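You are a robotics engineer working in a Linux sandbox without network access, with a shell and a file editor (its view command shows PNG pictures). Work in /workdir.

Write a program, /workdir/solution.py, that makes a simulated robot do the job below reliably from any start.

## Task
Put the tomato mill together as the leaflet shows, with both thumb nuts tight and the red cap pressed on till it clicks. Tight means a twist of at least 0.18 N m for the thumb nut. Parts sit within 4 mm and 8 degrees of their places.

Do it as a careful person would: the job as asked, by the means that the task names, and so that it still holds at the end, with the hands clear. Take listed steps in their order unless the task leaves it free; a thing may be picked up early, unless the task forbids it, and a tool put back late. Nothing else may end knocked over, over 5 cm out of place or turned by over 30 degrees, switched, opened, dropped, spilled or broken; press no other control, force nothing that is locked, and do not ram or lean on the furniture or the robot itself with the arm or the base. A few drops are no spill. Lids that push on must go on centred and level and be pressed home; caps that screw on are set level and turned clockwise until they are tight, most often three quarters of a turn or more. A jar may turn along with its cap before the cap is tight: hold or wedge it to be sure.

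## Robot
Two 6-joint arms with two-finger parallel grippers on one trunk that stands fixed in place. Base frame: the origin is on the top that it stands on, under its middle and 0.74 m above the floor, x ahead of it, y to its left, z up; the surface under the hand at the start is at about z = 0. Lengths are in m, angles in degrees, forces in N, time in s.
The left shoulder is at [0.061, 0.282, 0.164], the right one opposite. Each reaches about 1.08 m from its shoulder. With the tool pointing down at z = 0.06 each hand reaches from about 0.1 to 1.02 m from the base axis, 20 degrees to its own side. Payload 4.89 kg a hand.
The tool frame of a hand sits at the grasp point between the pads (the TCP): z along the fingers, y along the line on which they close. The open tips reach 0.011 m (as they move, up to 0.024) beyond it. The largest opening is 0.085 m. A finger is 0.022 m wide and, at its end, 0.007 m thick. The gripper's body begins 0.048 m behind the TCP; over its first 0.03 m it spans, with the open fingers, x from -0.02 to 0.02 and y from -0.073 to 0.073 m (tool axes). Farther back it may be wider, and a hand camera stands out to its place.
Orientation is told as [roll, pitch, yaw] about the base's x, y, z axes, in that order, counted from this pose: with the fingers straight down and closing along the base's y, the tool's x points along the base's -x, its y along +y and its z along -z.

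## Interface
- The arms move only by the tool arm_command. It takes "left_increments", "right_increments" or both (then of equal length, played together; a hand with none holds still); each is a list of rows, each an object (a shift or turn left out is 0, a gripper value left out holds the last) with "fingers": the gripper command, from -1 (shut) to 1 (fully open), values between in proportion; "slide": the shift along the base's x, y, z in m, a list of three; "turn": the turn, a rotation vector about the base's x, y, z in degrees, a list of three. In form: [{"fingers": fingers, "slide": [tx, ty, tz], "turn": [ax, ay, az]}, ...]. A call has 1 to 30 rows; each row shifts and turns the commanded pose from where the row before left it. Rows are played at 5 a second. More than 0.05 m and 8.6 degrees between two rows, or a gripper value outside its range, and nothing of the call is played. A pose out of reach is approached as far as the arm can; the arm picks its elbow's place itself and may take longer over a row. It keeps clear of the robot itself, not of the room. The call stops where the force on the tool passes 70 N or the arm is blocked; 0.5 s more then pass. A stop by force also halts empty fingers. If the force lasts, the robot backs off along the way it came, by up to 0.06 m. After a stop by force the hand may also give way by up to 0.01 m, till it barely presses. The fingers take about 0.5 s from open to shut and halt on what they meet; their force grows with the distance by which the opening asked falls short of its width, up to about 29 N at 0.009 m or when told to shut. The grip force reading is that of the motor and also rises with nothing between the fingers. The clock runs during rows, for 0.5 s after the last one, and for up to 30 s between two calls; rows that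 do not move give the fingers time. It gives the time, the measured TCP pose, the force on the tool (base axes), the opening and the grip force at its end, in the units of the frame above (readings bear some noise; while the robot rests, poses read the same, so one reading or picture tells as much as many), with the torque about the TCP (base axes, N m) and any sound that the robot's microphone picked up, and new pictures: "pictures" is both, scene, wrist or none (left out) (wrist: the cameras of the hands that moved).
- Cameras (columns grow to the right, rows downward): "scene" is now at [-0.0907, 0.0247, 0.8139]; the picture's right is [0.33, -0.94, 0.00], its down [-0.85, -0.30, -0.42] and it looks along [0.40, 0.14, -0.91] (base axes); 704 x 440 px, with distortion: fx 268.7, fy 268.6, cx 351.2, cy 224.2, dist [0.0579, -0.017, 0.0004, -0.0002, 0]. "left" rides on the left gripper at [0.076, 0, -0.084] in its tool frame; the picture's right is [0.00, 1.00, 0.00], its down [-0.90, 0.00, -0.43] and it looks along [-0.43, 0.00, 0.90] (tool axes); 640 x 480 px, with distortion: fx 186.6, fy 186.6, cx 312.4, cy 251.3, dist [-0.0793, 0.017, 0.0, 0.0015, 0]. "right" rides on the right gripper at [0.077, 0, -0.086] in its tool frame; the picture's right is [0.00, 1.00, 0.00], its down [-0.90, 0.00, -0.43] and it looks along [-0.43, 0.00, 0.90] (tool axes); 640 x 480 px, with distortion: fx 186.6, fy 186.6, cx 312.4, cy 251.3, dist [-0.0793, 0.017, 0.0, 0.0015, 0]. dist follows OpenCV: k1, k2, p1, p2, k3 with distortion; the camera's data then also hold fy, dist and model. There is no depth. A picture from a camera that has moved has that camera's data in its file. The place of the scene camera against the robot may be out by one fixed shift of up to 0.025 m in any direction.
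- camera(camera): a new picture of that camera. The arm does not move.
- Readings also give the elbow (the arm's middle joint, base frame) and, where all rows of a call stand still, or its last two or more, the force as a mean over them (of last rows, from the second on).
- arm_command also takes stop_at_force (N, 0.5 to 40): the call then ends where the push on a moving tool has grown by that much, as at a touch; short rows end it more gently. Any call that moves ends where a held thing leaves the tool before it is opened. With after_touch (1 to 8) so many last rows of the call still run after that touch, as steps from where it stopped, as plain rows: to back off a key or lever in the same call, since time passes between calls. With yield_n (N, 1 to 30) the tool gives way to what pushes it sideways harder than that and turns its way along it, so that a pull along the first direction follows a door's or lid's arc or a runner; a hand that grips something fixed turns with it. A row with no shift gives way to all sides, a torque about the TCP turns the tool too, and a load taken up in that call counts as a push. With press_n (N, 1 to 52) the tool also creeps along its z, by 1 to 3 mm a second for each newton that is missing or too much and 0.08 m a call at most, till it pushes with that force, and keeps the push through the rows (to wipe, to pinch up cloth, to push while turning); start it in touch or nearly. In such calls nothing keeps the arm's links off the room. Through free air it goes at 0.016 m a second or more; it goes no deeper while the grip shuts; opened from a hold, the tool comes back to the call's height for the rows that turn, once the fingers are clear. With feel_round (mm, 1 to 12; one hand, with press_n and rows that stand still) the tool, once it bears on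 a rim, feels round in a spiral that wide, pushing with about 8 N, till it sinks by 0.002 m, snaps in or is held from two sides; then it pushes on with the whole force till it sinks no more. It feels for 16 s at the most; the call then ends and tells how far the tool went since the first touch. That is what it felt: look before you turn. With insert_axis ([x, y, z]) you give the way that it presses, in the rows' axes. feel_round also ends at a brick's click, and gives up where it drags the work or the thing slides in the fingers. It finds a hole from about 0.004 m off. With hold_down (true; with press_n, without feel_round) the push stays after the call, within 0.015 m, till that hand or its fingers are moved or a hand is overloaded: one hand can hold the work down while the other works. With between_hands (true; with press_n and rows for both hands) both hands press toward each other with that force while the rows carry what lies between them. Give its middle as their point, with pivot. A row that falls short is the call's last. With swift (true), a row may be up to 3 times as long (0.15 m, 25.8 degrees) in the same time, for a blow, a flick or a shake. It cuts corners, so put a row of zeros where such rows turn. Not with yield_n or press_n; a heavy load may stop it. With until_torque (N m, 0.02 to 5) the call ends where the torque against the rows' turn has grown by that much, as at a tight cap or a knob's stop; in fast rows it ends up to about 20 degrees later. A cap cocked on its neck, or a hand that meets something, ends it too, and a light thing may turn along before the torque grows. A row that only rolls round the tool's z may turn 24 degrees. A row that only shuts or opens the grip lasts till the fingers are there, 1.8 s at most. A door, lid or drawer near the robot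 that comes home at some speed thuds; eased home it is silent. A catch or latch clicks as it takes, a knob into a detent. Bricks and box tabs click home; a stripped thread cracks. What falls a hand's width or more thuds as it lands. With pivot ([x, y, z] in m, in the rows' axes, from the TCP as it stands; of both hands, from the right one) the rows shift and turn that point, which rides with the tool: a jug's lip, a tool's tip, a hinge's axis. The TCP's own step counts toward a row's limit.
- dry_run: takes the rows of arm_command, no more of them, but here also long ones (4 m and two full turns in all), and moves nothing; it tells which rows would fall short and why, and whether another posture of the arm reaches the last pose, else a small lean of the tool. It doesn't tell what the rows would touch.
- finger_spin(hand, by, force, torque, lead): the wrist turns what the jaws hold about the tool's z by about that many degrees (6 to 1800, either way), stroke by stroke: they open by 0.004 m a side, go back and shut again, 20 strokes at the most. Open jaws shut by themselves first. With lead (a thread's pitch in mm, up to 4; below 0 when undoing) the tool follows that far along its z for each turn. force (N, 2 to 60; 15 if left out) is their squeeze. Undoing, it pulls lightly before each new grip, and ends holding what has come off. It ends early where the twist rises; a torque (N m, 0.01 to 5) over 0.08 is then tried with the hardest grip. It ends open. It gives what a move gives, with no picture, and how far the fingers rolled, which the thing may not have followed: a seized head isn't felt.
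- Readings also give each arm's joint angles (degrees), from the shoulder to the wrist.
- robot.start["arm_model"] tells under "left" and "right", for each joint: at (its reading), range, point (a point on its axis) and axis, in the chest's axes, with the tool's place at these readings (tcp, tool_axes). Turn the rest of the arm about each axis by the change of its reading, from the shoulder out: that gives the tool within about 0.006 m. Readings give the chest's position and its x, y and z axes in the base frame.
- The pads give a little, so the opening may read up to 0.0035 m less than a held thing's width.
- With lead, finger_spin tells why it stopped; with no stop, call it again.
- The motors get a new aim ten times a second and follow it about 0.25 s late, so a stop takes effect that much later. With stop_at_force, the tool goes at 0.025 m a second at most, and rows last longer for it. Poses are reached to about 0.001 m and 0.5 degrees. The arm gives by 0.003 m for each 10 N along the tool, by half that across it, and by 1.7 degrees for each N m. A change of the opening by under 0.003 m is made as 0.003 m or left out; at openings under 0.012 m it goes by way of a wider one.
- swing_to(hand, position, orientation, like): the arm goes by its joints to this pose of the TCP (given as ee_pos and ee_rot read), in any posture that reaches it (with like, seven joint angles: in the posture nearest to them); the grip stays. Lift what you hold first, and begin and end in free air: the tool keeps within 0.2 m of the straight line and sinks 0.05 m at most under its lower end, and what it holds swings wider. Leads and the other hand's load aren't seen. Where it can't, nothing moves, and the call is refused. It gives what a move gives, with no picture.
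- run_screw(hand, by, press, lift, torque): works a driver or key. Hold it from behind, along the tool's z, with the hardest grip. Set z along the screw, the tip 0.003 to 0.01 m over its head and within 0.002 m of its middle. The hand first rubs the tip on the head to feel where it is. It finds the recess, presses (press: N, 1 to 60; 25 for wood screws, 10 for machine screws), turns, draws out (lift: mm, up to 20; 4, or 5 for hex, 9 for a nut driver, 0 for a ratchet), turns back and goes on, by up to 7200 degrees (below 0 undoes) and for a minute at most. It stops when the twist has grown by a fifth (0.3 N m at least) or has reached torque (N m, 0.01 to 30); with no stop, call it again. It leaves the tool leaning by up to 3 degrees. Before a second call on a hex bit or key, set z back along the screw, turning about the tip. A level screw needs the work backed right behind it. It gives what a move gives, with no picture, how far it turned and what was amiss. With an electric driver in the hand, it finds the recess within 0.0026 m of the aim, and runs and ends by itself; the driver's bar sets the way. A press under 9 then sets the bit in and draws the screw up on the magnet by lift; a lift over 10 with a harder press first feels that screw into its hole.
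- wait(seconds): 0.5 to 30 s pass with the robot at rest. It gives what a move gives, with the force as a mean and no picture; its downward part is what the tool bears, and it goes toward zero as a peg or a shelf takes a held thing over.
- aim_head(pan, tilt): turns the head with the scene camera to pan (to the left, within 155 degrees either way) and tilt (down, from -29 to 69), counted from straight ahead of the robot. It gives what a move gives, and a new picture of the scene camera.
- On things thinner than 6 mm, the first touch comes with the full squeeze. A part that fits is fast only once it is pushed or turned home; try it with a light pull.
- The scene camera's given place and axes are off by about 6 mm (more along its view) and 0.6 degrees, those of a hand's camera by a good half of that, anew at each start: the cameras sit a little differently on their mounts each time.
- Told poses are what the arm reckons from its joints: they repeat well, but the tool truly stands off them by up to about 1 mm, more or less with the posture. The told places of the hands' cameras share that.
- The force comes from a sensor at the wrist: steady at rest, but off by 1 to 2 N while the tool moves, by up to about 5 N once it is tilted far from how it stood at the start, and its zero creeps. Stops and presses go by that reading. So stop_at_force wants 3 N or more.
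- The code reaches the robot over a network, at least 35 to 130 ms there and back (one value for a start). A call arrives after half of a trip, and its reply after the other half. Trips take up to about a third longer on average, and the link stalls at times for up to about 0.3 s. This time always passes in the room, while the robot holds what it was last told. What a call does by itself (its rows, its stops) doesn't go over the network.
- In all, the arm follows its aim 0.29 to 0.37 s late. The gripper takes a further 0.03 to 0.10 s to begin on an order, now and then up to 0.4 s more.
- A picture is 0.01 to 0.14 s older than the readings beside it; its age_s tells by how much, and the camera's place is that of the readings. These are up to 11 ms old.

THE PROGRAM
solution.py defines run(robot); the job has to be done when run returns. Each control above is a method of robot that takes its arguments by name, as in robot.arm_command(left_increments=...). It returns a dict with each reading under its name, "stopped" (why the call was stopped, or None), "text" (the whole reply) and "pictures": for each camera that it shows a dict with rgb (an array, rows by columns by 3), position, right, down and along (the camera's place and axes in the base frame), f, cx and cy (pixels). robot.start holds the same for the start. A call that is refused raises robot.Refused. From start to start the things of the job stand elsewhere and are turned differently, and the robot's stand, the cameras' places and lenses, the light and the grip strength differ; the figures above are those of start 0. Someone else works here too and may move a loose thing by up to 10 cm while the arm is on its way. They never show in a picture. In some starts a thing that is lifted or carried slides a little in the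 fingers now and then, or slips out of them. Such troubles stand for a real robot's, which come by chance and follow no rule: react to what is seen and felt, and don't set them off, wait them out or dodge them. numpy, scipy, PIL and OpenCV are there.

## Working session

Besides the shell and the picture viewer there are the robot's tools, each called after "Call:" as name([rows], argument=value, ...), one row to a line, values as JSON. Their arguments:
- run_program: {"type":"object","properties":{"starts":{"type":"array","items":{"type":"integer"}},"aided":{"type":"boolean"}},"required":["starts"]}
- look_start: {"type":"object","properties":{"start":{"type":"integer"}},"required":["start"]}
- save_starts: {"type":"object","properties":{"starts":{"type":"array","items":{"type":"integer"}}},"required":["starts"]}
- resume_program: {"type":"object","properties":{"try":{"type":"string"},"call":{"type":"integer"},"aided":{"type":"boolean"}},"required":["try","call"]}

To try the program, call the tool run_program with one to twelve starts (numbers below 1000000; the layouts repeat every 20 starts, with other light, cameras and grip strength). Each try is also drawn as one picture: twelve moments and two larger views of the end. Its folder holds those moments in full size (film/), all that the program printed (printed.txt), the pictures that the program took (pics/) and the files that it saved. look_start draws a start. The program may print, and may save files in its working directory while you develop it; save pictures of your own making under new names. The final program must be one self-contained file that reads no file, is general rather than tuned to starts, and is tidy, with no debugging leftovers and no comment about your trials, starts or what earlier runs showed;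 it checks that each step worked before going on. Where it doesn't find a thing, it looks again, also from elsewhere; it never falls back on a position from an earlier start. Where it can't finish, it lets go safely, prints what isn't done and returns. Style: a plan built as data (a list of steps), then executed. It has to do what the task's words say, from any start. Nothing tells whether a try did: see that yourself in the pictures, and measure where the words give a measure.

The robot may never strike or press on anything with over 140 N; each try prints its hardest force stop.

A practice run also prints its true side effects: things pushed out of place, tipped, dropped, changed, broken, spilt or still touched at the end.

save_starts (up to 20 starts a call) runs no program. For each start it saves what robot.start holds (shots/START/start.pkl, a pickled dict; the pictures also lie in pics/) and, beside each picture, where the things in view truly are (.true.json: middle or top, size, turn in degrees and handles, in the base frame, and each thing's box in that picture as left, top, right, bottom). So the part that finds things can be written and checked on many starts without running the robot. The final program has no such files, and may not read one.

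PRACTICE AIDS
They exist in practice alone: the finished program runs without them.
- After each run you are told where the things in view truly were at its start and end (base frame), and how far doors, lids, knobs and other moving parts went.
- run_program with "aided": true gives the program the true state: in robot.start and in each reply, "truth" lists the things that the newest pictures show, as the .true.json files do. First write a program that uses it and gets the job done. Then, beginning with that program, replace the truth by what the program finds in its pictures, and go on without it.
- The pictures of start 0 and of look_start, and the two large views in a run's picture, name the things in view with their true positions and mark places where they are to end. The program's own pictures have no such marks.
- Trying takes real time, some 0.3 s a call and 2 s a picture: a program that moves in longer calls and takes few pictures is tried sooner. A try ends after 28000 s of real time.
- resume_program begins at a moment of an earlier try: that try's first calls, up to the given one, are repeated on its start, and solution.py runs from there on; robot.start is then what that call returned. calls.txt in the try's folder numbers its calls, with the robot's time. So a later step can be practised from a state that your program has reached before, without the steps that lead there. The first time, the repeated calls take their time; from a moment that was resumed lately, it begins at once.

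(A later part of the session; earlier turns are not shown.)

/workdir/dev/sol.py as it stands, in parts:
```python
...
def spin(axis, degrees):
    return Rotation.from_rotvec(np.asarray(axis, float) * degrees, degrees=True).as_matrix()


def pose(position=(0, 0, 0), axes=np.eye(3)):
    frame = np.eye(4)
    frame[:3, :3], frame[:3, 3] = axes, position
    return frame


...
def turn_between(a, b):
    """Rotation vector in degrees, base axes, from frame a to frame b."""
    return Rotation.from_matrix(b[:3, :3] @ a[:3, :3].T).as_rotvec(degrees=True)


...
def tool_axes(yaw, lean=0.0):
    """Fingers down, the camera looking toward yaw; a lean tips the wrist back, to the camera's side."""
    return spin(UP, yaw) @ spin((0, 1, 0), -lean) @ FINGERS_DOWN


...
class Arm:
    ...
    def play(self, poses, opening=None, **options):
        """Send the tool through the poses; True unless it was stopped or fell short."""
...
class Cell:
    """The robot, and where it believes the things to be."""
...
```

```bash
cd /workdir && cat src/g_job.py dev/hook.py dev/mk.sh dev/build.sh
```

```text
# ---------------------------------------------------------------- taking hold of a part

@dataclass
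class Grip:
    """In mm: where the pads take a part, how far the tips pass that place, and the part's width there.

    turns: the lines on which the fingers may close; leans: how far they may lean if the part is to be seated so.
    """
    at: tuple
    depth: float
    width: float
    turns: range = range(0, 360, 15)
    leans: float = 27


ACROSS = range(0, 360, 180)
GRIPS = {"sieve": [Grip((0, 0, 12), 7, 22)],
         "paddle": [Grip((0, 0, 54), 14, 12.7)],
         "spring": [Grip((0, 0, 21), 10, 20.4)],
         "bridge": [Grip((x, 0, 4), 7, 26, ACROSS) for x in (0, -22, 22)],
         "nut": [Grip((0, 0, 10.5), 6, 23.8, leans=0)],
         "crank": [Grip((0, 0, 6), 4.5, 24, ACROSS, 18), Grip((68, 0, 28), 10, 24.6, leans=-1)],
         "cap": [Grip((0, 0, 8), 5.5, 21.6)]}
LEANS = range(-45, 46, 9)
FINGER_ROOM = 0.02


@dataclass
class Grasp:
    """A way to take a part: the tool's pose at the part, and the pose from which it comes in."""
    grip: Grip
    turn: float
    lean: float
    tool: np.ndarray
    above: np.ndarray
    arm: Arm = None
    cost: float = 0.0


def lay_grasp(thing, grip, turn, lean):
    """The grasp as deep as the grip asks, but with the tips' lowest corner off the table."""
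    pads = thing.frame @ pose(np.multiply(grip.at, MM), tool_axes(turn, lean))
    along = pads[:3, 2]
    pads = shifted(pads, pads[:3, 0] * -0.006 * np.clip(lean / 27, -1, 1))
    corners = carry(pads, [(x, y * (grip.width * MM / 2 + 0.007), 0) for x in (-0.011, 0.011) for y in (-1, 1)])
    over_floor = carry(inverse(thing.frame), corners)[:, 2].min() - (grip.at[2] - grip.depth) * MM
    depth = min(over_floor / max(np.cos(np.radians(lean)), 0.1), (corners[:, 2].min() - 0.0015) / max(-along[2], 0.1))
    tool = shifted(pads, along * (depth - tip_reach(grip.width * MM)))
    cloud = carry(inverse(pads), carry(thing.frame, thing.shape.cloud))
    nearest = cloud[np.abs(cloud[:, 0]) < 0.04, 2].min()
    return Grasp(grip, turn, lean, tool, shifted(tool, along * (nearest - depth - 0.024)))


def seat_poses(step, bowl, held):
    """The tool's poses that put a part, held so, on its seat."""
    return np.array([bowl @ pose(np.multiply(step.seat, MM), spin(UP, yaw)) @ inverse(held) for yaw in step.yaws])


def strain(arm, tools):
    """A price for turning the wrist far from its middle."""
    return np.array([abs(wrap(yaw_of(tool @ pose(axes=FINGERS_DOWN)) - arm.linkage.bearing(tool[:3, 3]))) for tool in tools]) / 180


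def best_seat(cell, arm, step, held, width):
    """The roomiest tool pose that seats the part, held so; None if there is none."""
    tools = seat_poses(step, cell.things["bowl"].frame, held)
    room = np.min([arm.room([raised(tool, rise) for tool in tools], width * MM + 0.012, cell.obstacles(step.name), alone=True)
                   for rise in (0, 0.1)], axis=0)
    best = np.argmin(strain(arm, tools) + 2 * np.maximum(1 - room / 0.01, 0) + 9 * (room < 0.0005))
    return tools[best] if room[best] >= 0.0005 else None


def grasps(cell, thing, others, leans):
    """The clear ways to take hold of a part, the cheapest first."""
    found = []
    for rank, grip in enumerate(GRIPS[thing.kind]):
        options = [lay_grasp(thing, grip, turn, lean) for turn in grip.turns for lean in leans]
        options = [option for option in options if option.tool[2, 2] < -0.6]
        tools, opening = np.array([option.tool for option in options]), grip.width * MM + FINGER_ROOM
        for arm in cell.arms.values() if options else ():
            room = np.min([arm.room(stack, opening, others, alone=True) for stack in
                           (tools, [option.above for option in options], [raised(tool, 0.04) for tool in tools])], axis=0)
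            hand = arm.balls(tools, opening)
            clear = (room > 0.002) & ((thing.distance(hand[..., :3]) - hand[..., 3]).min(1) > 0.0005)
            costs = strain(arm, tools) + 4 * np.maximum(1 - room / 0.02, 0) + 1.5 * arm.parked + (rank > 0)
            found += [replace(option, arm=arm, cost=cost + abs(option.lean) / 12)
                      for option, cost, ok in zip(options, costs, clear) if ok]
    return sorted(found, key=lambda grasp: grasp.cost)


def seatable(cell, step, thing, options):
    """The first of the grasps with which the part can go straight to its seat."""
    for grasp in [option for option in options if abs(option.lean) <= option.grip.leans][:25]:
        if best_seat(cell, grasp.arm, step, inverse(grasp.tool) @ thing.frame, grasp.grip.width) is not None:
            return grasp
    return None


def choose_grasp(cell, step):
    thing = cell.things[step.name]
    options = grasps(cell, thing, cell.obstacles(step.name), LEANS)
    if not options:
        raise Trouble(f"no hand can take the {step.name}")
    return seatable(cell, step, thing, options) or options[0]


def pick(cell, step):
    """Take the part up, after a close look at it. Gives the arm that holds it."""
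    name = step.name
    for _ in range(4):
        planned = choose_grasp(cell, step)
        arm, width = planned.arm, planned.grip.width * MM
        arm.go(planned.above, width + FINGER_ROOM)
        thing = cell.recheck([arm.look()], name)
        grasp = lay_grasp(thing, planned.grip, planned.turn, planned.lean)
        if np.linalg.norm((grasp.tool - planned.tool)[:3, 3]) < 0.008 and np.linalg.norm(turn_between(grasp.tool, planned.tool)) < 8:
            break
    else:
        raise Trouble(f"the {name} does not keep still")
    arm.settle(grasp.above)
    if not arm.slide((grasp.tool - arm.tool)[:3, 3], 0.005, stop_at_force=5):
        raise Trouble(f"the fingers met something at the {name}")
    arm.settle(grasp.tool)
    arm.fingers(0)
    if not -0.004 < arm.read("opening") - width < 0.002:
        raise Trouble(f"the {name} is not between the fingers")
    held = inverse(arm.tool) @ thing.frame
    off_centre = carry(held, np.multiply(grasp.grip.at, MM))[1]
    arm.load, arm.grasp = Thing(thing.kind, shifted(held, (0, -off_centre, 0))), grasp
    del cell.things[name]
    if not arm.slide(UP * 0.04, 0.015):
        raise Trouble(f"the {name} did not come up")
    return arm


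def set_down(cell, arm, step):
    """Put the held part on a free patch of the table, from where it can be taken the right way."""
    places = np.array([(x, y, 0) for x in np.arange(0.2, 0.56, 0.04) for y in np.arange(-0.4, 0.41, 0.04)])
    free = np.min([thing.distance(places + UP * z, 1) for thing in cell.obstacles() for z in (0.01, 0.12)], axis=0)
    price = np.linalg.norm(places - arm.tool[:3, 3], axis=1) * 0.1 - np.minimum(free - arm.load.shape.extent, 0.08)
    lie = LOOKS[step.kind].stances[0]
    for place in places[np.argsort(price)][:60]:
        frames = [pose(place, spin(UP, yaw)) @ lie for yaw in range(0, 360, 30)]
        tools = np.array([frame @ inverse(arm.load.frame) for frame in frames])
        room = arm.room(tools, WIDEST, cell.obstacles(), arm.load)
        best = np.argmin(strain(arm, tools) + 9 * (room < 0.012))
        thing = Thing(step.kind, frames[best])
        if room[best] >= 0.012 and seatable(cell, step, thing, grasps(cell, thing, cell.obstacles(), (0,))):
            break
    else:
        raise Trouble(f"there is no free place for the {step.name}")
    arm.go(raised(tools[best], 0.03))
    arm.slide(-UP * 0.05, 0.002, stop_at_force=3)
    let_go(cell, arm, step)
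    arm.slide(-arm.aim[:3, 2] * 0.05)


def let_go(cell, arm, step):
    cell.things[step.name] = Thing(step.kind, arm.tool @ arm.load.frame)
    arm.load = None
    arm.fingers(arm.grasp.grip.width * MM + 0.012)


# ---------------------------------------------------------------- putting a part on its seat

def measure(cell, arm, step, views):
    """Look at the held part and at its seat. Gives the tool's pose with the part home."""
    view = arm.look()
    views.append(view)
    grip = carry(arm.load.frame, np.multiply(arm.grasp.grip.at, MM))
    turnable = len(LOOKS[step.kind].yaws) > 1
    load = Thing(step.kind, view.tool @ arm.load.frame)
    load = fit([view], load, (0.002, 0.001, 0.0007, 0.5, 1.5, 2 * turnable), cell.obstacles(), about=view.tool @ pose(grip))[0]
    arm.load = Thing(step.kind, inverse(view.tool) @ load.frame)
    view.load = load
    cell.locate_mill(views, [])
    bowl = cell.things["bowl"].frame
    if step.onto:
        base = fit(views, cell.things[step.onto], step.play, cell.obstacles(step.onto))[0]
        cell.things[step.onto] = base
    seat = bowl @ pose(np.multiply(step.seat, MM))
    if step.onto:
        axis, foot = base.frame[:3, 2], base.frame[:3, 3]
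        seat[:2, 3] = (foot + axis * (step.guide * MM - foot[2]) / axis[2])[:2]
        if step.kind == "crank":
            seat[:3, :3] = spin(UP, yaw_of(base.frame))
    now = yaw_of(load.frame) - yaw_of(seat)
    yaw = now if len(step.yaws) > 2 else min(step.yaws, key=lambda yaw: abs(wrap(yaw - now)))
    return seat @ pose(axes=spin(UP, yaw)) @ inverse(arm.load.frame)


def insert(cell, arm, step):
    """Carry the held part to the mill and let it down onto its seat."""
    home, views = best_seat(cell, arm, step, arm.load.frame, arm.grasp.grip.width), []
    clear = raised(home, max(0.178 - step.seat[2] * MM, step.entry * MM + 0.015))
    arm.go(shifted(clear, clear[:3, 1] * 0.035))
    home = measure(cell, arm, step, views)
    arm.play([raised(home, clear[2, 3] - home[2, 3]), raised(home, step.entry * MM + 0.006)])
    home = measure(cell, arm, step, views)
    arm.settle(raised(home, step.entry * MM + 0.002))
    arm.slide(-UP * (step.entry * MM + 0.005), 0.0015, stop_at_force=4)
    short = arm.tool[2, 3] - home[2, 3]
    print(f"{step.name}: {short / MM:.1f} mm short", (arm.tool[:3, 3] - home[:3, 3]) / MM, arm.read("wrist_force"))
    if short > 0.002:
        reply = arm.command("arm_command", **{f"{arm.side}_increments": [{}]}, press_n=10, feel_round=3, insert_axis=[0, 0, -1])
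        print(reply["text"][:400])
        short = arm.tool[2, 3] - home[2, 3]
        print(f"{step.name}: {short / MM:.1f} mm short", (arm.tool[:3, 3] - home[:3, 3]) / MM)
        if short > 0.002:
            raise Trouble(f"the {step.name} does not go home")


def withdraw(arm):
    arm.slide(UP * max(0.22 - arm.aim[2, 3], 0.03), 0.02)


@dataclass
class Step:
    """A part's seat in the bowl's frame and the rise from which it may touch, in mm."""
    name: str
    seat: tuple
    entry: float
    yaws: tuple = range(0, 360, 15)
    onto: str = None
    guide: float = 0
    play: tuple = (0.0015, 0.0015, 0, 0, 0, 0)

    @property
    def kind(self):
        return kind_of(self.name)


SHAFT = (0.0015, 0.0015, 0.0003, 1, 1, 4)
PLAN = [Step("sieve", (0, 0, 70), 9),
        Step("paddle", (0, 0, 75), 14, (0,), "sieve", 89),
        Step("spring", (0, 0, 98), 67, onto="paddle", guide=150, play=SHAFT),
        Step("bridge", (0, 0, 130), 35, (0, 180)),
        Step("first nut", (102, 0, 150), 4),
        Step("second nut", (-102, 0, 150), 4),
        Step("crank", (0, 0, 143.6), 22, (0,), "paddle", 155, SHAFT),
        Step("cap", (0, 0, 158), 7, onto="paddle", guide=162, play=SHAFT)]


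def assemble(cell, step):
    arm = pick(cell, step)
    if abs(arm.grasp.lean) > arm.grasp.grip.leans or best_seat(cell, arm, step, arm.load.frame, arm.grasp.grip.width) is None:
        set_down(cell, arm, step)
        arm = pick(cell, step)
    insert(cell, arm, step)
    let_go(cell, arm, step)
    cell.fitted.append(step.name)
    withdraw(arm)
    arm.look()


def run(robot):
    cell = Cell(robot)
    cell.survey()
    for step in PLAN[:4]:
        assemble(cell, step)


# ---- development only
import pickle, time, os, glob, sys
np.set_printoptions(precision=2, suppress=True, linewidth=200)
_N = dict(calls=0, pics=0)
_call, _look = Cell.call, Arm.look
def _state(cell):
    return dict(things={n: (t.kind, t.frame.copy(), t.merit) for n, t in cell.things.items()}, fitted=list(cell.fitted),
                arms={s: dict(aim=a.aim, mount=a.mount, parked=a.parked, load=(a.load.kind, a.load.frame) if a.load else None, grasp=a.grasp and (vars(a.grasp.grip), a.grasp.turn, a.grasp.lean, a.grasp.tool, a.grasp.above)) for s, a in cell.arms.items()})
def _restore(cell, st):
    cell.things = {n: Thing(k, f) for n, (k, f, m) in st['things'].items()}; cell.fitted = st['fitted']
    for s, a in cell.arms.items():
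        d = st['arms'][s]; a.aim, a.mount, a.parked = d['aim'], d['mount'], d['parked']; a.load = Thing(*d['load']) if d['load'] else None; a.grasp = d['grasp'] and Grasp(Grip(**d['grasp'][0]), *d['grasp'][1:], a)
def call(self, name, **k):
    pickle.dump(_state(self), open('st%04d.pkl' % _N['calls'], 'wb'))
    r = _call(self, name, **k); _N['calls'] += 1; self.last = r
    if 'left_ee_pos' in r:
        for sd, a in self.arms.items():
            if sd + '_increments' in k or k.get('hand') == sd:
                rows = k.get(sd + '_increments', []); T = a.tool
                print(_N['calls'], '%.1f' % r['clock'], sd[0], len(rows), 'd', np.sum([x.get('slide', [0, 0, 0]) for x in rows], 0) * 1000, np.sum([x.get('turn', [0, 0, 0]) for x in rows], 0), 'at', T[:3, 3] * 1000, r[sd + '_ee_rot'], 'F', r[sd + '_wrist_force'], 'M', r[sd + '_moment'], 'op %.1f' % (r[sd + '_opening'] * 1000), {x: y for x, y in k.items() if 'incr' not in x}, file=open('log.txt', 'a'))
    if r['stopped'] or 'out of reach' in r['text'] or 'sound' in r['text'] or name not in ('arm_command', 'camera') or 'press_n' in k:
        lines = [l for l in r['text'].split('\n') if not l.startswith(('left_', 'right_', 'chest', 'head', 'clock', 'picture'))]
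        print('   [%d t=%.0f] %s' % (_N['calls'], self.reply['clock'], ' / '.join(lines)[:420]))
    return r
def look(self):
    v = _look(self); r = self.cell.last
    pickle.dump(dict(pic=r['pictures'][self.side], cam=self.side, read={k: x for k, x in self.cell.reply.items() if k not in ('pictures', 'truth')},
                     truth=r.get('truth'), state=_state(self.cell)), open('s%04d.pkl' % _N['calls'], 'wb'))
    return v
Cell.call, Arm.look = call, look
def _trace(owner, name, after=None):
    f = getattr(owner, name) if not isinstance(owner, dict) else owner[name]
    def g(*a, **k):
        r = f(*a, **k)
        print('[%d] %s' % (_N['calls'], after(r, *a)))
        return r
    setattr(owner, name, g) if not isinstance(owner, dict) else owner.__setitem__(name, g)
def _d(f): return '%s yaw %.2f tilt %.1f' % (f[:3, 3] * 1000, yaw_of(f), tilt_of(f))
_trace(Cell, 'recheck', lambda r, c, v, n: 'recheck %s %s m%.2f' % (n, _d(r.frame), r.merit))
_trace(Cell, 'survey', lambda r, c: 'survey cpu %.0f ' % time.process_time() + '; '.join('%s %s m%.2f' % (n, np.round(t.frame[:3, 3] * 1000), t.merit) for n, t in c.things.items()))
_trace(globals(), 'choose_grasp', lambda g, c, s: 'grasp %s %s %s turn %d lean %d cost %.1f' % (s.name, g.arm.side, g.grip.at, g.turn, g.lean, g.cost))
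_trace(globals(), 'pick', lambda a, c, s: 'picked %s opening %.1f t=%.0f held %s' % (s.name, a.read('opening') * 1000, c.reply['clock'], _d(pose(axes=FINGERS_DOWN) @ a.load.frame)))
_trace(globals(), 'measure', lambda h, c, a, s, v: 'measure held %s | bowl %s m%.2f%s' % (_d(pose(axes=FINGERS_DOWN) @ a.load.frame), _d(c.things['bowl'].frame), c.things['bowl'].merit, ' | onto ' + _d(inverse(c.things['bowl'].frame) @ c.things[s.onto].frame) if s.onto else ''))
def resume(robot, folder, n):
    cell = Cell.__new__(Cell)
    st0 = pickle.load(open('/workdir/shots/0/start.pkl', 'rb'))
    robot.start = {**st0, **robot.start} if 'arm_model' not in robot.start else robot.start
    cell.__init__(robot); _restore(cell, pickle.load(open('/workdir/runs/%s/st%04d.pkl' % (folder, n), 'rb'))); _N['calls'] = n
    return cell
#!/bin/bash
# dev build: sources + hooks (+ optional extra file)
cd /workdir && dev/build.sh && cat dev/sol.py dev/hook.py $1 > solution.py && python3 -c "import ast;ast.parse(open('solution.py').read())"
#!/bin/bash
cd /workdir && cat src/[a-z]_*.py > ${1:-dev/sol.py}
```

```bash
cd /workdir && cat src/d_view.py src/d_zfind.py
```

```text
# ---------------------------------------------------------------- pictures

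TABLE_COLOUR = np.array([1.0, 0.84, 0.42], np.float32)

# Middle and spread of log(red / green), log(blue / green) and log(green) in a balanced picture.
COLOURS = {"table": ((0.17, -0.66, -0.14), (0.025, 0.06, 0.35)),
           "pale": ((0.08, -0.28, -0.25), (0.035, 0.08, 0.4)),
           "black": ((0.15, -0.43, -1.5), (0.07, 0.17, 0.4)),
           "blue": ((-0.11, 0.12, -0.75), (0.09, 0.12, 0.4)),
           "wood": ((0.36, -0.62, -0.72), (0.1, 0.13, 0.3)),
           "brass": ((0.26, -0.95, -0.3), (0.06, 0.17, 0.35)),
           "red": ((1.05, -0.45, -1.2), (0.22, 0.2, 0.35))}


def sample(image, uv):
    """An image's values at any stack of pixel places."""
    flat = uv.reshape(-1, 2).astype(np.float32)
    padded = np.resize(flat, (len(flat) // 1024 + 1, 1024, 2))
    values = cv2.remap(image, padded, None, cv2.INTER_LINEAR, borderMode=cv2.BORDER_REPLICATE)
    return values.reshape(-1, *image.shape[2:])[:len(flat)].reshape(uv.shape[:-1] + image.shape[2:])


def blur(image, sigma):
    return cv2.GaussianBlur(image, (0, 0), sigma)


def balanced(rgb):
    """The picture with light and colour cast taken out, going by the yellow table."""
    pixels = blur(rgb, 2)[::4, ::4].reshape(-1, 3) + 1
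    red, green, blue = pixels.T
    yellow = np.where((green < red * 1.02) & (green > red * 0.68) & (red > np.median(red) * 0.7), 1 - blue / green, 0)
    return rgb * TABLE_COLOUR / np.median(pixels[yellow >= np.percentile(yellow, 95) - 0.1], axis=0)


def gripper_hulls(opening):
    """Convex pieces, in the tool frame, that cover the gripper as its camera sees it."""
    tip, half = tip_reach(opening), opening / 2
    pieces = [[(x, y, z) for x in (-0.03, 0.03) for y in (-0.04, 0.04) for z in (-0.059, -0.1)]]
    for side in (-1, 1):
        pad = [(half, tip), (half + 0.007, tip), (half + 0.013, tip - 0.012), (half, tip - 0.04), (half + 0.014, tip - 0.04)]
        link = [(half + 0.001, tip - 0.04), (half + 0.03, tip - 0.044), (0.004 + half / 8, -0.075), (0.08 + half / 4, -0.095)]
        pieces += [[(x, side * y, z) for x in (-0.011, 0.011) for y, z in pad],
                   [(x, side * y, z) for x in (-0.012, 0.014) for y, z in link]]
    return [np.array(piece) for piece in pieces]


class View:
    """A picture of a hand's camera, with the hand's pose and the robot's balls when it was taken."""

    def __init__(self, picture, tool, opening, robot, mount):
        self.rgb = balanced(picture["rgb"].astype(np.float32))
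        self.lens = picture["f"], picture["fy"], picture["cx"], picture["cy"], picture["dist"]
        self.told = pose(picture["position"], np.transpose([picture["right"], picture["down"], picture["along"]]))
        self.tool, self.opening, self.robot, self.load = tool, opening, robot, None
        self.set_mount(mount)

    def set_mount(self, mount):
        """Correct the camera's told place, and mark the pixels that the gripper leaves free."""
        self.frame = self.told @ mount
        self.eye = self.frame[:3, 3]
        self.free = np.zeros(self.rgb.shape[:2], np.float32)
        self.free[4:-4, 4:-4] = 1
        for piece in gripper_hulls(self.opening):
            cv2.fillConvexPoly(self.free, cv2.convexHull(self.project(carry(self.tool, piece)).astype(np.int32)), 0)
        self.free = cv2.erode(self.free, np.ones((3, 3)))

    def project(self, points, frame=None):
        frame = self.frame if frame is None else frame
        local = (points - frame[:3, 3]) @ frame[:3, :3]
        depth = np.maximum(local[..., 2], 1e-3)
        x, y = np.clip(local[..., 0] / depth, -9, 9), np.clip(local[..., 1] / depth, -9, 9)
        fx, fy, cx, cy, (k1, k2, p1, p2, _) = self.lens
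        r2 = np.minimum(x * x + y * y, 6)
        bulge = 1 + r2 * (k1 + k2 * r2)
        return np.stack([fx * (x * bulge + 2 * p1 * x * y + p2 * (r2 + 2 * x * x)) + cx,
                         fy * (y * bulge + 2 * p2 * x * y + p1 * (r2 + 2 * y * y)) + cy], -1)

    def shows(self, points, things):
        """Which points lie in the picture with neither the robot nor one of the things before them."""
        shown = sample(self.free, self.project(points)) > 0.99
        points = points[shown]
        rays, lengths = unit(self.eye - points), np.linalg.norm(self.eye - points, axis=1)[:, None]

        def chords(centres, radii):
            from_eye = rays @ (self.eye - centres).T
            half = np.sqrt(np.maximum(radii ** 2 - ((self.eye - centres) ** 2).sum(1) + from_eye ** 2, 0))
            return np.maximum(lengths - from_eye - half, 0.0012), np.minimum(lengths - from_eye + half, lengths)

        clear = np.greater_equal(*chords(self.robot[:, :3], self.robot[:, 3])).all(1)
        for thing in [*things, self.load] if self.load else things:
            gone, end = np.squeeze(chords(thing.middle[None], thing.shape.extent), -1)
            for _ in range(30):
                live = np.flatnonzero(clear & (gone < end))
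                if not len(live):
                    break
                apart = thing.distance(points[live] + rays[live] * gone[live, None])
                clear[live[apart < -0.0002]] = False
                gone[live] += np.maximum(apart, 0) + 0.0012
        shown[shown] = clear
        return shown

    def level(self, points, height):
        """Where the camera's rays through the points pass a height."""
        return self.eye + (points - self.eye) * (height - self.eye[2]) / (points[..., 2:] - self.eye[2])

    def outline(self, thing, things=None):
        """The thing's edge points in its own frame, their pixels and normals; given things, only those shown."""
        edges = thing.shape.edges(carry(inverse(thing.frame), self.eye))
        if things is not None:
            edges = edges[self.shows(carry(thing.frame, edges[:, :3]), [thing, *things])]
        return edges

    def trace(self, frame, edges, camera=None):
        """Where edge points fall in the picture, and the edges' normals there."""
        uv = self.project(carry(frame, edges[:, :3]), camera)
        along = unit(self.project(carry(frame, edges[:, :3] + edges[:, 3:] * 1e-4), camera) - uv)
        return uv, along[:, ::-1] * (-1, 1)

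    def nearest_edges(self, uv, normals, radius):
        """For each pixel place, how far along its normal the likeliest edge lies, and how strong it is."""
        steps = np.arange(-radius - 2, radius + 2.01, 0.25)
        line = uv[:, None] + normals[:, None] * steps[:, None]
        profile = sum(sample(self.rgb, line + normals[:, None, ::-1] * (-k, k)) for k in (-1, 0, 1)) / 3
        slope = np.linalg.norm(gaussian_filter1d(profile, 2.5, axis=1, order=1), axis=2) * 4
        before, here, after = slope[:, 7:-9], slope[:, 8:-8], slope[:, 9:-7]
        merit = np.sqrt(here) * (here >= before) * (here > after) * np.exp(-0.85 * (steps[8:-8] / radius) ** 2)
        best = np.arange(len(uv)), merit.argmax(1)
        bend = np.minimum(before[best] - 2 * here[best] + after[best], -1e-9)
        return steps[8:-8][best[1]] + 0.125 * (before[best] - after[best]) / bend, here[best] * (merit[best] > 0)

    @cached_property
    def grain(self):
        """At each pixel, the direction across the edge there as a doubled angle; short where there is no edge."""
        smooth = blur(self.rgb, 0.7)
        du, dv = cv2.Sobel(smooth, -1, 1, 0, scale=1 / 8), cv2.Sobel(smooth, -1, 0, 1, scale=1 / 8)
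        uu, vv, uv = (blur(product.sum(2), 0.9) for product in (du * du, dv * dv, du * dv))
        return np.dstack([uu - vv, 2 * uv]) / (uu + vv + 0.03 ** 2)[..., None]

    @cached_property
    def soft_grain(self):
        return blur(self.grain * self.free[..., None], 0.8)

    @cached_property
    def tints(self):
        """For each colour, how likely each pixel is to show it."""
        red, green, blue = np.moveaxis(np.log(blur(self.rgb, 0.7) + 0.02), -1, 0)
        features = np.dstack([red - green, blue - green, green])
        odds = {name: (1 + (((features - np.float32(middle)) / np.float32(spread)) ** 2).sum(2) / 8) ** -5.5
                      / np.float32(np.prod(spread) ** 0.5) for name, (middle, spread) in COLOURS.items()}
        total = sum(odds.values()) + 0.05
        return {name: chance / total for name, chance in odds.items()}


def doubled(normals):
    """Directions as their doubled angles, so that opposite ones are alike."""
    return np.stack([normals[:, 0] ** 2 - normals[:, 1] ** 2, 2 * normals[:, 0] * normals[:, 1]], -1)


def nudged(frame, step):
    """A frame shifted (m) and turned (degrees) along its own axes."""
    return frame @ pose(step[:3], spin(step[3:], 1))


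def settle_on(misfit, spread, start, scale):
    """Robust least squares, each unknown held near zero within its spread."""
    free = np.flatnonzero(spread)
    x, probes = start.copy(), np.diag(spread * 1e-3)[free]
    for _ in range(4):
        error = misfit(x)
        slopes = np.stack([misfit(x + probe) - error for probe in probes], 1) * 1e3
        weighted = slopes.T / (1 + (error / scale) ** 2) / (2 * scale) ** 2
        step = np.linalg.solve(weighted @ slopes + np.eye(len(free)), weighted @ error + x[free] / spread[free])
        x[free] -= spread[free] * step
    return x


def fit(views, thing, spread, things=(), radii=(4, 2.5, 1.5, 1.5), about=None, mount=np.zeros(6)):
    """Move a thing till its edges lie on those in the views; with `mount`, the views' camera too.

    spread: how far it may be off along and about each axis of the frame `about` (else its own), in m and degrees.
    Gives the thing as fitted and the change to the camera's mount.
    """
    about = thing.frame if about is None else about
    within = inverse(about) @ thing.frame
    x, outlines = np.zeros(12), []
    for turn, radius in enumerate(radii):
        now = Thing(thing.kind, nudged(about, x[:6]) @ within)
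        if turn % 2 == 0:
            outlines = [(view, view.outline(now, things)) for view in views]
        matches = []
        for view, edges in outlines:
            if len(edges):
                uv, normals = view.trace(now.frame, edges, nudged(view.frame, x[6:]))
                offsets, strength = view.nearest_edges(uv, normals, radius)
                real = strength > 0.02
                matches.append((view, edges[real, :3], (uv + normals * offsets[:, None])[real], normals[real]))
        if not matches:
            break

        def misfit(trial):
            frame = nudged(about, trial[:6]) @ within
            return np.concatenate([((view.project(carry(frame, points), nudged(view.frame, trial[6:])) - uv) * normals).sum(1)
                                   for view, points, uv, normals in matches])

        x = settle_on(misfit, np.r_[spread, mount], x, max(0.35, radius / 5))
    return Thing(thing.kind, nudged(about, x[:6]) @ within), nudged(np.eye(4), x[6:])


# ---------------------------------------------------------------- finding things

def stance(height, tilt=0.0, toward=0.0):
    """A way to lie: the origin's height in mm, and how far and toward which of its sides the thing's axis leans."""
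    return pose(UP * height * MM, spin(spin(UP, toward)[:, 1], tilt))


@dataclass
class Looks:
    """How to spot a kind of thing: a patch or ring of colour (middle and radius in mm), and the ways it may lie."""
    colour: str
    patch: tuple
    radius: float
    stances: list
    yaws: range = range(1)
    spread: tuple = (0.004, 0.004, 0, 0, 0, 0)
    leeway: float = 0.4
    hollow: bool = False


FLAT, LOOSE = (0.004, 0.004, 0, 0, 0, 6), (0.004, 0.004, 0.003, 6, 6, 8)

LOOKS = {
    "bowl": Looks("blue", (0, 0, 128), 88, [stance(0)], range(-180, 0, 6), FLAT, 0.15, True),
    "leaflet": Looks("pale", (0, 45, 85), 130, [stance(0)], range(-150, -29, 3), FLAT, 0.7),
    "bridge": Looks("blue", (0, 0, 8), 60, [stance(12), stance(0)], range(-90, 90, 3), (0.004, 0.004, 0.001, 0, 0, 3)),
    "sieve": Looks("pale", (0, 0, 3), 48, [stance(0)]),
    "paddle": Looks("pale", (0, 0, 14), 44, [stance(0, 14, 130), stance(14)] + [stance(7, 19, side) for side in range(0, 360, 45)],
                    range(0, 360, 15), LOOSE),
    "paddle holder": Looks("wood", (0, 0, 6), 42, [stance(0)]),
    "crank": Looks("wood", (68, 0, 28), 14, [stance(0)], range(0, 360, 6), FLAT),
    "cap": Looks("red", (0, 0, 10), 12, [stance(0)]),
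    "spring": Looks("black", (0, 0, 17), 12, [stance(0)]),
    "nut": Looks("brass", (0, 0, 11), 12, [stance(0)]),
}


def lattice(reach, step):
    """Level shifts on a square grid."""
    line = np.arange(-int(reach / step), int(reach / step) + 1) * step
    return np.stack(np.meshgrid(line, line, [0.0], indexing="ij"), -1)[:, :, 0]


def unclaimed(view, points, colour, things):
    """Which points the view shows with no known thing of that colour before or behind them."""
    return view.shows(view.level(points, 0), [thing for thing in things if colour in thing.shape.colours])


def patches(view, looks, height, middle, reach, things):
    """Places at a height where the view shows a patch that no known thing accounts for, each with its strength."""
    cells = 16 if looks.hollow else 4
    grid = lattice(reach, looks.radius * MM / cells) + (middle[0], middle[1], height)
    tint = sample(view.tints[looks.colour], view.project(grid))
    lit = tint > 0.2
    lit[lit] = view.shows(grid[lit], things) & unclaimed(view, grid[lit], looks.colour, things)
    radius = np.linalg.norm(lattice(2, 1 / cells), axis=-1)
    inner, outer = np.exp(-((radius - 1) / 0.07) ** 2 if looks.hollow else -radius ** 2), np.exp(-radius ** 2 / 4)
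    response = cv2.filter2D(tint * lit, -1, inner / inner.sum() - outer / outer.sum(), borderType=cv2.BORDER_CONSTANT)
    peaks = (response >= cv2.dilate(response, np.ones((7, 7)))) & (response > 0.04)
    return list(zip(response[peaks], grid[peaks]))


def best_poses(views, kind, frames, shifts, count, points=110):
    """Of all frames under all small shifts, those whose edges agree best with the views."""
    scores = np.zeros((len(frames), len(shifts)))
    for view in views:
        for score, frame in zip(scores, frames):
            edges = view.outline(Thing(kind, frame))
            edges = edges[::len(edges) // points + 1]
            uv, normals = view.trace(frame, edges)
            slopes = (view.project(carry(frame, edges[:, :3]) + np.eye(3)[:, None] * MM) - uv) / MM
            score += (sample(view.soft_grain, uv + np.tensordot(shifts, slopes, 1)) * doubled(normals)).sum(-1).mean(1)
    return [shifted(frames[i], shifts[scores[i].argmax()]) for i in np.argsort(-scores.max(1))[:count]]


def merit(views, thing, things):
    """From 0 to 1, how well the views bear out the thing's edges and its colours."""
    edges, tints = [], []
    every = len(thing.shape.cloud) // 150 + 1
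    cloud, colours = carry(thing.frame, thing.shape.cloud[::every]), thing.shape.colours[::every]
    for view in views:
        uv, normals = view.trace(thing.frame, view.outline(thing, things))
        edges.append((sample(view.grain, uv) * doubled(normals)).sum(-1))
        shown = view.shows(cloud + unit(view.eye - cloud) * 0.006, [thing, *things])
        tints += [sample(view.tints[name], view.project(cloud[shown & (colours == name)])) for name in set(colours)]
    edges, tints = np.concatenate(edges), np.concatenate(tints)
    full = len(views[0].outline(thing))
    return edges.sum() / max(len(edges), 0.3 * full) * min(1.0, 0.55 + 0.6 * tints.sum() / (len(tints) + 1))


def home_in(views, thing, things, spread, leeway=0.008):
    """The thing as the views show it, looked for within a small level shift of where it is thought to be."""
    shifts = lattice(leeway, max(leeway / 8, min(np.linalg.norm(view.eye - thing.middle) for view in views) / 200))
    frame = best_poses(views, thing.kind, [thing.frame], shifts.reshape(-1, 3), 1, 400)[0]
    found = fit(views, Thing(thing.kind, frame), spread, things, about=pose(frame[:3, 3]))[0]
    found.merit = merit(views, found, things)
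    return found


def find(views, kind, things, middle=(0.33, 0.0), reach=0.7):
    """The likeliest pose of a kind of thing near a place, apart from the things already known."""
    looks = LOOKS[kind]
    patch = np.multiply(looks.patch, MM)
    height = carry(looks.stances[0], patch)[2]
    seeds = sorted(((strength, place, view) for view in views
                    for strength, place in patches(view, looks, height, middle, reach, things)), key=lambda seed: -seed[0])
    leeway = 0.004 + looks.radius * MM * looks.leeway
    tried, best = [], None
    for _, place, view in seeds:
        if len(tried) == 6 or best and best.merit > 0.62:
            break
        if any(np.linalg.norm(place - other) < leeway * 0.6 for other in tried):
            continue
        tried.append(place)
        near = sorted((v for v in views if v is view or v.shows(place[None], things)[0]),
                      key=lambda v: np.linalg.norm(v.eye - place) ** 2 / abs(v.eye - place)[2])[:4]
        frames = [pose(axes=spin(UP, yaw)) @ lie for lie in looks.stances for yaw in looks.yaws]
        frames = [shifted(frame, view.level(place, carry(frame, patch)[2]) - carry(frame, patch)) for frame in frames]
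        shifts = lattice(leeway, max(leeway / 16, np.linalg.norm(near[0].eye - place) / 140)).reshape(-1, 3)
        for frame in best_poses(near, kind, frames, shifts, 3 if len(looks.stances) > 2 else 1):
            thing = home_in(near, Thing(kind, frame), things, looks.spread, min(leeway, 0.02))
            cloud = carry(thing.frame, thing.shape.cloud[thing.shape.colours == looks.colour])
            own = max(unclaimed(v, cloud[::len(cloud) // 60 + 1], looks.colour, things).mean() for v in near)
            if own > 0.45 and thing.merit > (best.merit if best else 0.3):
                best = thing
    return best
```

```bash
cd /workdir && cat dev/x_noise.py; cat runs/015_start2/printed.txt | head -150; cat dev/data.py
```

```text
def run(robot):
    cell=Cell(robot)
    a=cell.arms['right'];a.play([pose((0.36,-0.1,0.33),tool_axes(20)),pose((0.36,-0.1,0.25),tool_axes(20))])
    T0=a.aim
    def e(tag): print(tag,(a.aim-T0)[:3,3]*1000,(a.tool-T0)[:3,3]*1000,a.read('ee_rot'),a.read('joint angles'))
    e('arr')
    for i in range(14): a.slide(np.array([.0002,0,0]));e('x')
    for i in range(8): a.slide(np.array([-.0002,0,0]));e('x')
    for i in range(12): a.slide(np.array([0,.0002,0]));e('y')
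    for i in range(8): a.play([pose(a.aim[:3,3],spin(UP,.1)@a.aim[:3,:3])]);e('yaw')
arr [0. 0. 0.] [ 0.6 -0.1 -0.3] [0.1, 0.1, 19.9] [28.9, -8.5, 0.0, 112.1, 103.6, 89.9, 9.0]
x [0.2 0.  0. ] [ 0.5 -0.5 -0.2] [-0.1, -0.1, 20.2] [29.0, -8.6, 0.0, 112.2, 103.7, 90.1, 8.8]
x [0.4 0.  0. ] [ 0.5 -0.5 -0.2] [-0.1, -0.1, 20.2] [29.0, -8.6, 0.0, 112.2, 103.7, 90.1, 8.8]
x [0.6 0.  0. ] [ 1.4 -0.8 -0.2] [-0.1, -0.1, 20.2] [28.9, -8.5, 0.0, 112.2, 103.7, 90.1, 8.7]
x [0.8 0.  0. ] [ 1.4 -0.8 -0.3] [-0.1, -0.1, 20.2] [28.9, -8.5, 0.0, 112.2, 103.7, 90.1, 8.7]
x [1. 0. 0.] [ 1.4 -0.8 -0.3] [-0.1, -0.1, 20.2] [28.9, -8.5, 0.0, 112.2, 103.7, 90.1, 8.7]
x [1.2 0.  0. ] [ 1.4 -0.8 -0.3] [-0.1, -0.1, 20.2] [28.9, -8.5, 0.0, 112.2, 103.7, 90.1, 8.7]
x [1.4 0.  0. ] [ 1.4 -0.8 -0.2] [-0.1, -0.1, 20.2] [28.9, -8.5, 0.0, 112.2, 103.7, 90.1, 8.7]
x [1.6 0.  0. ] [ 2.3 -0.5 -0.2] [-0.1, -0.1, 20.2] [28.9, -8.4, 0.0, 112.1, 103.7, 90.1, 8.6]
x [1.8 0.  0. ] [ 2.3 -0.5 -0.3] [-0.1, -0.1, 20.2] [28.9, -8.4, 0.0, 112.1, 103.8, 90.1, 8.6]
x [2. 0. 0.] [ 2.3 -0.5 -0.3] [-0.1, -0.1, 20.2] [28.9, -8.4, 0.0, 112.1, 103.8, 90.1, 8.6]
x [2.2 0.  0. ] [ 2.3 -0.5 -0.3] [-0.1, -0.1, 20.2] [28.9, -8.4, 0.0, 112.1, 103.8, 90.1, 8.6]
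x [2.4 0.  0. ] [ 2.3 -0.5 -0.3] [-0.1, -0.1, 20.2] [28.9, -8.4, 0.0, 112.1, 103.8, 90.1, 8.6]
x [2.6 0.  0. ] [ 3.7 -0.7 -0.3] [-0.1, -0.1, 20.2] [28.8, -8.3, 0.0, 112.0, 103.8, 90.1, 8.6]
x [2.8 0.  0. ] [ 3.7 -0.7 -0.4] [-0.1, -0.1, 20.2] [28.8, -8.3, 0.0, 112.0, 103.8, 90.1, 8.6]
x [2.6 0.  0. ] [ 3.7 -0.7 -0.4] [-0.1, -0.1, 20.2] [28.8, -8.3, 0.0, 112.0, 103.8, 90.1, 8.6]
x [2.4 0.  0. ] [ 3.7 -0.7 -0.4] [-0.1, -0.1, 20.2] [28.8, -8.3, 0.0, 112.0, 103.8, 90.1, 8.6]
x [2.2 0.  0. ] [ 2.5 -0.5 -0.1] [-0.1, -0.1, 20.2] [28.9, -8.4, 0.0, 112.1, 103.8, 90.1, 8.6]
x [2. 0. 0.] [ 2.5 -0.5 -0.1] [-0.1, -0.1, 20.2] [28.9, -8.4, 0.0, 112.1, 103.8, 90.1, 8.6]
x [1.8 0.  0. ] [ 2.5 -0.5 -0.1] [-0.1, -0.1, 20.2] [28.9, -8.4, 0.0, 112.1, 103.8, 90.1, 8.6]
x [1.6 0.  0. ] [ 2.5 -0.5 -0.1] [-0.1, -0.1, 20.2] [28.9, -8.4, 0.0, 112.1, 103.8, 90.1, 8.6]
x [1.4 0.  0. ] [ 2.5 -0.5 -0.1] [-0.1, -0.1, 20.2] [28.9, -8.4, 0.0, 112.1, 103.8, 90.1, 8.6]
x [1.2 0.  0. ] [ 1.5 -0.5 -0.2] [-0.1, -0.1, 20.2] [29.0, -8.5, 0.0, 112.2, 103.8, 90.1, 8.7]
y [1.2 0.2 0. ] [ 1.5 -0.5 -0.1] [-0.1, -0.1, 20.2] [29.0, -8.5, 0.0, 112.2, 103.7, 90.1, 8.7]
y [1.2 0.4 0. ] [ 1.5  0.4 -0.3] [-0.1, -0.1, 20.2] [29.1, -8.4, 0.0, 112.1, 103.8, 90.1, 8.8]
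y [1.2 0.6 0. ] [ 1.5  0.3 -0.3] [-0.1, -0.1, 20.2] [29.1, -8.4, 0.0, 112.1, 103.8, 90.1, 8.8]
y [1.2 0.8 0. ] [ 1.5  0.3 -0.3] [-0.1, -0.1, 20.2] [29.1, -8.4, 0.0, 112.1, 103.8, 90.1, 8.8]
y [1.2 1.  0. ] [ 1.5  0.3 -0.3] [-0.1, -0.1, 20.2] [29.1, -8.4, 0.0, 112.1, 103.8, 90.1, 8.8]
y [1.2 1.2 0. ] [ 1.5  0.3 -0.3] [-0.1, -0.1, 20.2] [29.1, -8.4, 0.0, 112.1, 103.8, 90.1, 8.8]
y [1.2 1.4 0. ] [ 1.5  1.6 -0.2] [-0.1, -0.1, 20.2] [29.2, -8.2, 0.0, 112.0, 103.8, 90.1, 9.0]
y [1.2 1.6 0. ] [ 1.5  1.5 -0.3] [-0.1, -0.1, 20.2] [29.2, -8.3, 0.0, 112.0, 103.8, 90.1, 9.0]
y [1.2 1.8 0. ] [ 1.5  1.5 -0.3] [-0.1, -0.1, 20.2] [29.2, -8.3, 0.0, 112.0, 103.8, 90.1, 8.9]
y [1.2 2.  0. ] [ 1.5  1.5 -0.2] [-0.1, -0.1, 20.2] [29.2, -8.3, 0.0, 112.0, 103.8, 90.1, 8.9]
y [1.2 2.2 0. ] [ 1.5  1.5 -0.3] [-0.1, -0.1, 20.2] [29.2, -8.3, 0.0, 112.0, 103.8, 90.1, 9.0]
y [1.2 2.4 0. ] [ 1.7  2.5 -0.4] [-0.1, -0.1, 20.2] [29.3, -8.1, 0.0, 111.9, 103.8, 90.1, 9.1]
yaw [1.2 2.4 0. ] [ 1.7  2.4 -0.3] [-0.1, -0.1, 20.2] [29.3, -8.1, 0.0, 111.9, 103.8, 90.1, 9.1]
yaw [1.2 2.4 0. ] [ 1.7  2.4 -0.4] [-0.1, -0.1, 20.2] [29.3, -8.1, 0.0, 111.9, 103.8, 90.1, 9.1]
yaw [1.2 2.4 0. ] [ 1.7  2.4 -0.4] [-0.1, -0.1, 20.2] [29.3, -8.1, 0.0, 111.9, 103.8, 90.1, 9.1]
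yaw [1.2 2.4 0. ] [ 1.7  2.4 -0.4] [-0.1, -0.1, 20.2] [29.3, -8.1, 0.0, 111.9, 103.8, 90.1, 9.1]
yaw [1.2 2.4 0. ] [ 1.7  2.4 -0.4] [-0.1, -0.1, 20.2] [29.3, -8.1, 0.0, 111.9, 103.8, 90.1, 9.1]
yaw [1.2 2.4 0. ] [ 1.7  2.5 -0.4] [-0.1, -0.1, 20.8] [29.3, -8.1, 0.0, 111.9, 103.8, 90.1, 8.5]
yaw [1.2 2.4 0. ] [ 1.7  2.5 -0.4] [-0.1, -0.1, 20.7] [29.3, -8.1, 0.0, 111.9, 103.8, 90.1, 8.6]
yaw [1.2 2.4 0. ] [ 1.7  2.5 -0.4] [-0.1, -0.1, 20.7] [29.3, -8.1, 0.0, 111.9, 103.8, 90.1, 8.6]
import os;os.environ['OMP_NUM_THREADS']='1'
import sys,time;sys.path.insert(0,'/workdir/dev')
from vz import *
from sol import *
import sol
NAMES={'sieve plate':'sieve','mill paddle':'paddle','coil spring':'spring','mill bridge':'bridge','mill crank':'crank','thumb nut':'nut','crank cap':'cap','mill bowl':'bowl','paddle holder':'paddle holder','bridge holder':'bridge holder','leaflet':'leaflet'}
START=load('/workdir/shots/0/start.pkl')
class FakeCell:
    def __init__(s,read):
        s.reply={**START,**read};s.arms={h:Arm(s,h) for h in('left','right')}
def mkview(d,mount=np.eye(4)):
    c=FakeCell(d['read']);a=c.arms[d['cam']]
    v=View(d['pic'],a.tool,a.read('opening'),np.vstack([a.body()[:-12],a.other.body(),Linkage.MAST]),mount);v.side=d['cam'];v.raw=d['pic']['rgb'];return v
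def truth_thing(t):
    k=NAMES[t['name']];c=np.array(t['centre'],float);R=spin(UP,t['yaw']);c[2]=0
    if k=='leaflet': c-=R[:,1]*0.093
    if k=='bridge holder': R=spin(UP,t['yaw']+90)
    if k=='bridge': c[2]=0.012
    if k=='crank': c-=R[:,0]*0.034
    th=Thing(k,pose(c,R));th.t=t;return th
def run_data(run):
    ds=[load(f) for f in sorted(glob.glob(f'/workdir/runs/{run}/s0*.pkl'))]
    T={}
    for d in ds:
        for t in d['truth'] or []: T[(t['name'],tuple(np.round(t['centre'],2)))]=t
    return [mkview(d) for d in ds if d['cam']!='scene'],[truth_thing(t) for t in T.values()]
def show(v,th,things=(),size=320,margin=12,extra=()):
    e=v.outline(th,things);al=v.project(carry(th.frame,th.shape.cloud))
    al=np.clip(al,0,(640,480));lo=al.min(0)-margin;hi=al.max(0)+margin;c=(lo+hi)/2;k=size/max(hi-lo)
    M=np.array([[-k,0,size/2+k*c[0]],[0,-k,size/2+k*c[1]]])
    im=cv2.warpAffine(np.clip(v.rgb[...,::-1]*190,0,255).astype(np.uint8),M,(size,size),flags=cv2.INTER_CUBIC)
    for t,col in [(th,(0,255,0))]+[(x,(255,0,255)) for x in extra]:
        e=v.outline(t,[o for o in [*things,th,*extra] if o is not t])
        if len(e):
            for u in (v.project(carry(t.frame,e[:,:3]))@M[:,:2].T+M[:,2]): cv2.circle(im,(int(u[0]*16),int(u[1]*16)),14,col,-1,cv2.LINE_AA,4)
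    return im
RUNS=['009_start33']+[os.path.basename(p) for p in sorted(glob.glob('/workdir/runs/010_*'))]
def calib(vs,bowl):
    for radii in((10,7,5,3),(3,2,1.5,1.5)):
        bowl,m=fit(vs,bowl,[.02,.02,0,0,0,5],radii=radii,mount=[.005,.005,.005,.6,.6,.6])
        for v in vs: v.set_mount(inverse(v.told)@v.frame@m)
    return bowl,inverse(vs[0].told)@vs[0].frame
def prepared(run):
    f=f'/workdir/runs/{run}/prep.pkl'
    vs,T=run_data(run);B=[t for t in T if t.kind=='bowl'][0]
    for h in('left','right'):
        w=[v for v in vs if v.side==h];b,m=calib(w[-3:],B)
        for v in w: v.set_mount(m)
    return vs,T
class Rob:
    class Refused(Exception): pass
    def __init__(s): s.start=START
def layout(n):
    T={}
    files=glob.glob(f'/workdir/shots/{n}/pics/*.true.json')
    ts=[t for f in files for t in (lambda d:d if isinstance(d,list) else d.get('things',d))(json.load(open(f)))]
    for f in glob.glob(f'/workdir/runs/010_start{n+20}/s0*.pkl'): ts=ts+(load(f)['truth'] or [])
    for t in ts: T[(t['name'],tuple(np.round(t['centre'],2)))]=t
    things={}
    for t in T.values():
        th=truth_thing(t);name=th.kind
        if name=='nut': name='second nut' if 'first nut' in things else 'first nut'
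        if name=='paddle':
            R=spin(UP,t['yaw'])@stance(0,t['tilt'],130)[:3,:3];th.frame=pose(np.array(t['centre'])-R[:,2]*.045,R)
        things[name]=th
    c=Cell(Rob());c.things=things;return c
def state_cell(f):
    d=load(f);st=d.get('state',d);c=Cell(Rob())
    if 'read' in d: c.reply={**START,**d['read']}
    c.things={n:Thing(k,fr) for n,(k,fr,m) in st['things'].items()};c.fitted=st['fitted']
    for s,a in c.arms.items():
        e=st['arms'][s];a.aim,a.mount,a.parked=e['aim'],e['mount'],e['parked'];a.load=Thing(*e['load']) if e['load'] else None;a.grasp=e.get('grasp') and Grasp(Grip(**e['grasp'][0]),*e['grasp'][1:],a)
    return c,d
```

```bash
cd /workdir && ls runs; cat runs/014*/printed.txt | head -80; cat runs/013*/log.txt | cut -c1-200 | tail -70
```

```text
002_start1
003_start12
004_start12
005_start12
006_start14
007_start17
008_start2
009_start33
010_start20
010_start27
010_start29
010_start31
010_start34
010_start35
010_start36
010_start39
011_start21
012_start2
013_start21
014_start2
015_start2
arr [ 0.6 -0.1 -0.3] [ 0.06  0.13 -0.1 ]
zero [ 0.5 -0.5 -0.2] [-0.06 -0.13  0.2 ]
zero [ 0.5 -0.5 -0.2] [-0.06 -0.13  0.2 ]
zero [ 0.5 -0.5 -0.2] [-0.06 -0.13  0.2 ]
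zero [ 0.5 -0.5 -0.2] [-0.06 -0.13  0.2 ]
   [6 t=8] 
wait [ 0.5 -0.5 -0.2] [-0.06 -0.13  0.2 ]
   [7 t=10] 
wait [ 0.5 -0.5 -0.2] [-0.06 -0.13  0.2 ]
x+.2 [ 0.3 -0.5 -0.2] [-0.06 -0.13  0.2 ]
x+.2 [ 0.1 -0.5 -0.2] [-0.06 -0.13  0.2 ]
x+.2 [ 0.9 -0.4 -0.2] [-0.06 -0.13  0.2 ]
x+.2 [ 0.7 -0.4 -0.3] [-0.06 -0.13  0.2 ]
x+.2 [ 0.5 -0.4 -0.3] [-0.06 -0.13  0.2 ]
x+.2 [ 0.3 -0.4 -0.3] [-0.06 -0.13  0.2 ]
z-2 [ 0.3 -0.5 -0.6] [-0.06 -0.13  0.2 ]
z-2 [ 0.2 -0.7 -0.5] [-0.06 -0.13  0.2 ]
z-2 [ 0.2 -0.4 -0.4] [-0.06 -0.13  0.2 ]
z-2 [ 0.3 -0.7 -0.5] [-0.06 -0.13  0.2 ]
z-2 [ 0.3 -0.3 -0.1] [-0.06 -0.13  0.2 ]
z-2 [ 0.3 -0.4 -0.5] [-0.06 -0.13  0.2 ]
up20 [ 0.6 -0.6  0. ] [-0.06 -0.13  0.2 ]
down20 [ 0.9 -0.4 -0.6] [-0.06 -0.13  0.2 ]
up20 [ 0.5 -0.6 -0.6] [-0.06 -0.13  0.2 ]
down20 [ 0.7 -0.4 -0.6] [-0.06 -0.13  0.2 ]
up20 [ 0.4 -0.4 -0.7] [-0.06 -0.13  0.2 ]
down20 [ 0.8 -0.1 -0.3] [-0.06 -0.13  0.2 ]
down20 saf [ 0.6 -0.1 -0.5] [-0.06 -0.13  0.2 ]
down20 saf [ 0.7  0.  -0.5] [-0.06 -0.13  0.2 ]
down20 saf [ 0.6  0.1 -0.7] [-0.06 -0.13  0.2 ]cat: 'runs/013*/log.txt': No such file or directory
```

```bash
cd /workdir && cat > dev/x_noise.py <<'EOF'
def run(robot):
    cell=Cell(robot)
    a=cell.arms['right'];a.play([pose((0.36,-0.1,0.33),tool_axes(20)),pose((0.36,-0.1,0.25),tool_axes(20))])
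    T0=a.aim;rng=np.random.default_rng(0);out=[]
    for i in range(120):
        g=pose(T0[:3,3]+rng.uniform(-.004,.004,3),spin(rng.uniform(-1.5,1.5,3),1)@T0[:3,:3])
        a.play([g]);out.append(np.r_[(g-T0)[:3,3]*1000,turn_between(T0,g),(a.tool-T0)[:3,3]*1000,turn_between(T0,a.tool)])
    np.save('noise.npy',out)
EOF
dev/mk.sh dev/x_noise.py
```

```text
(no output)
```

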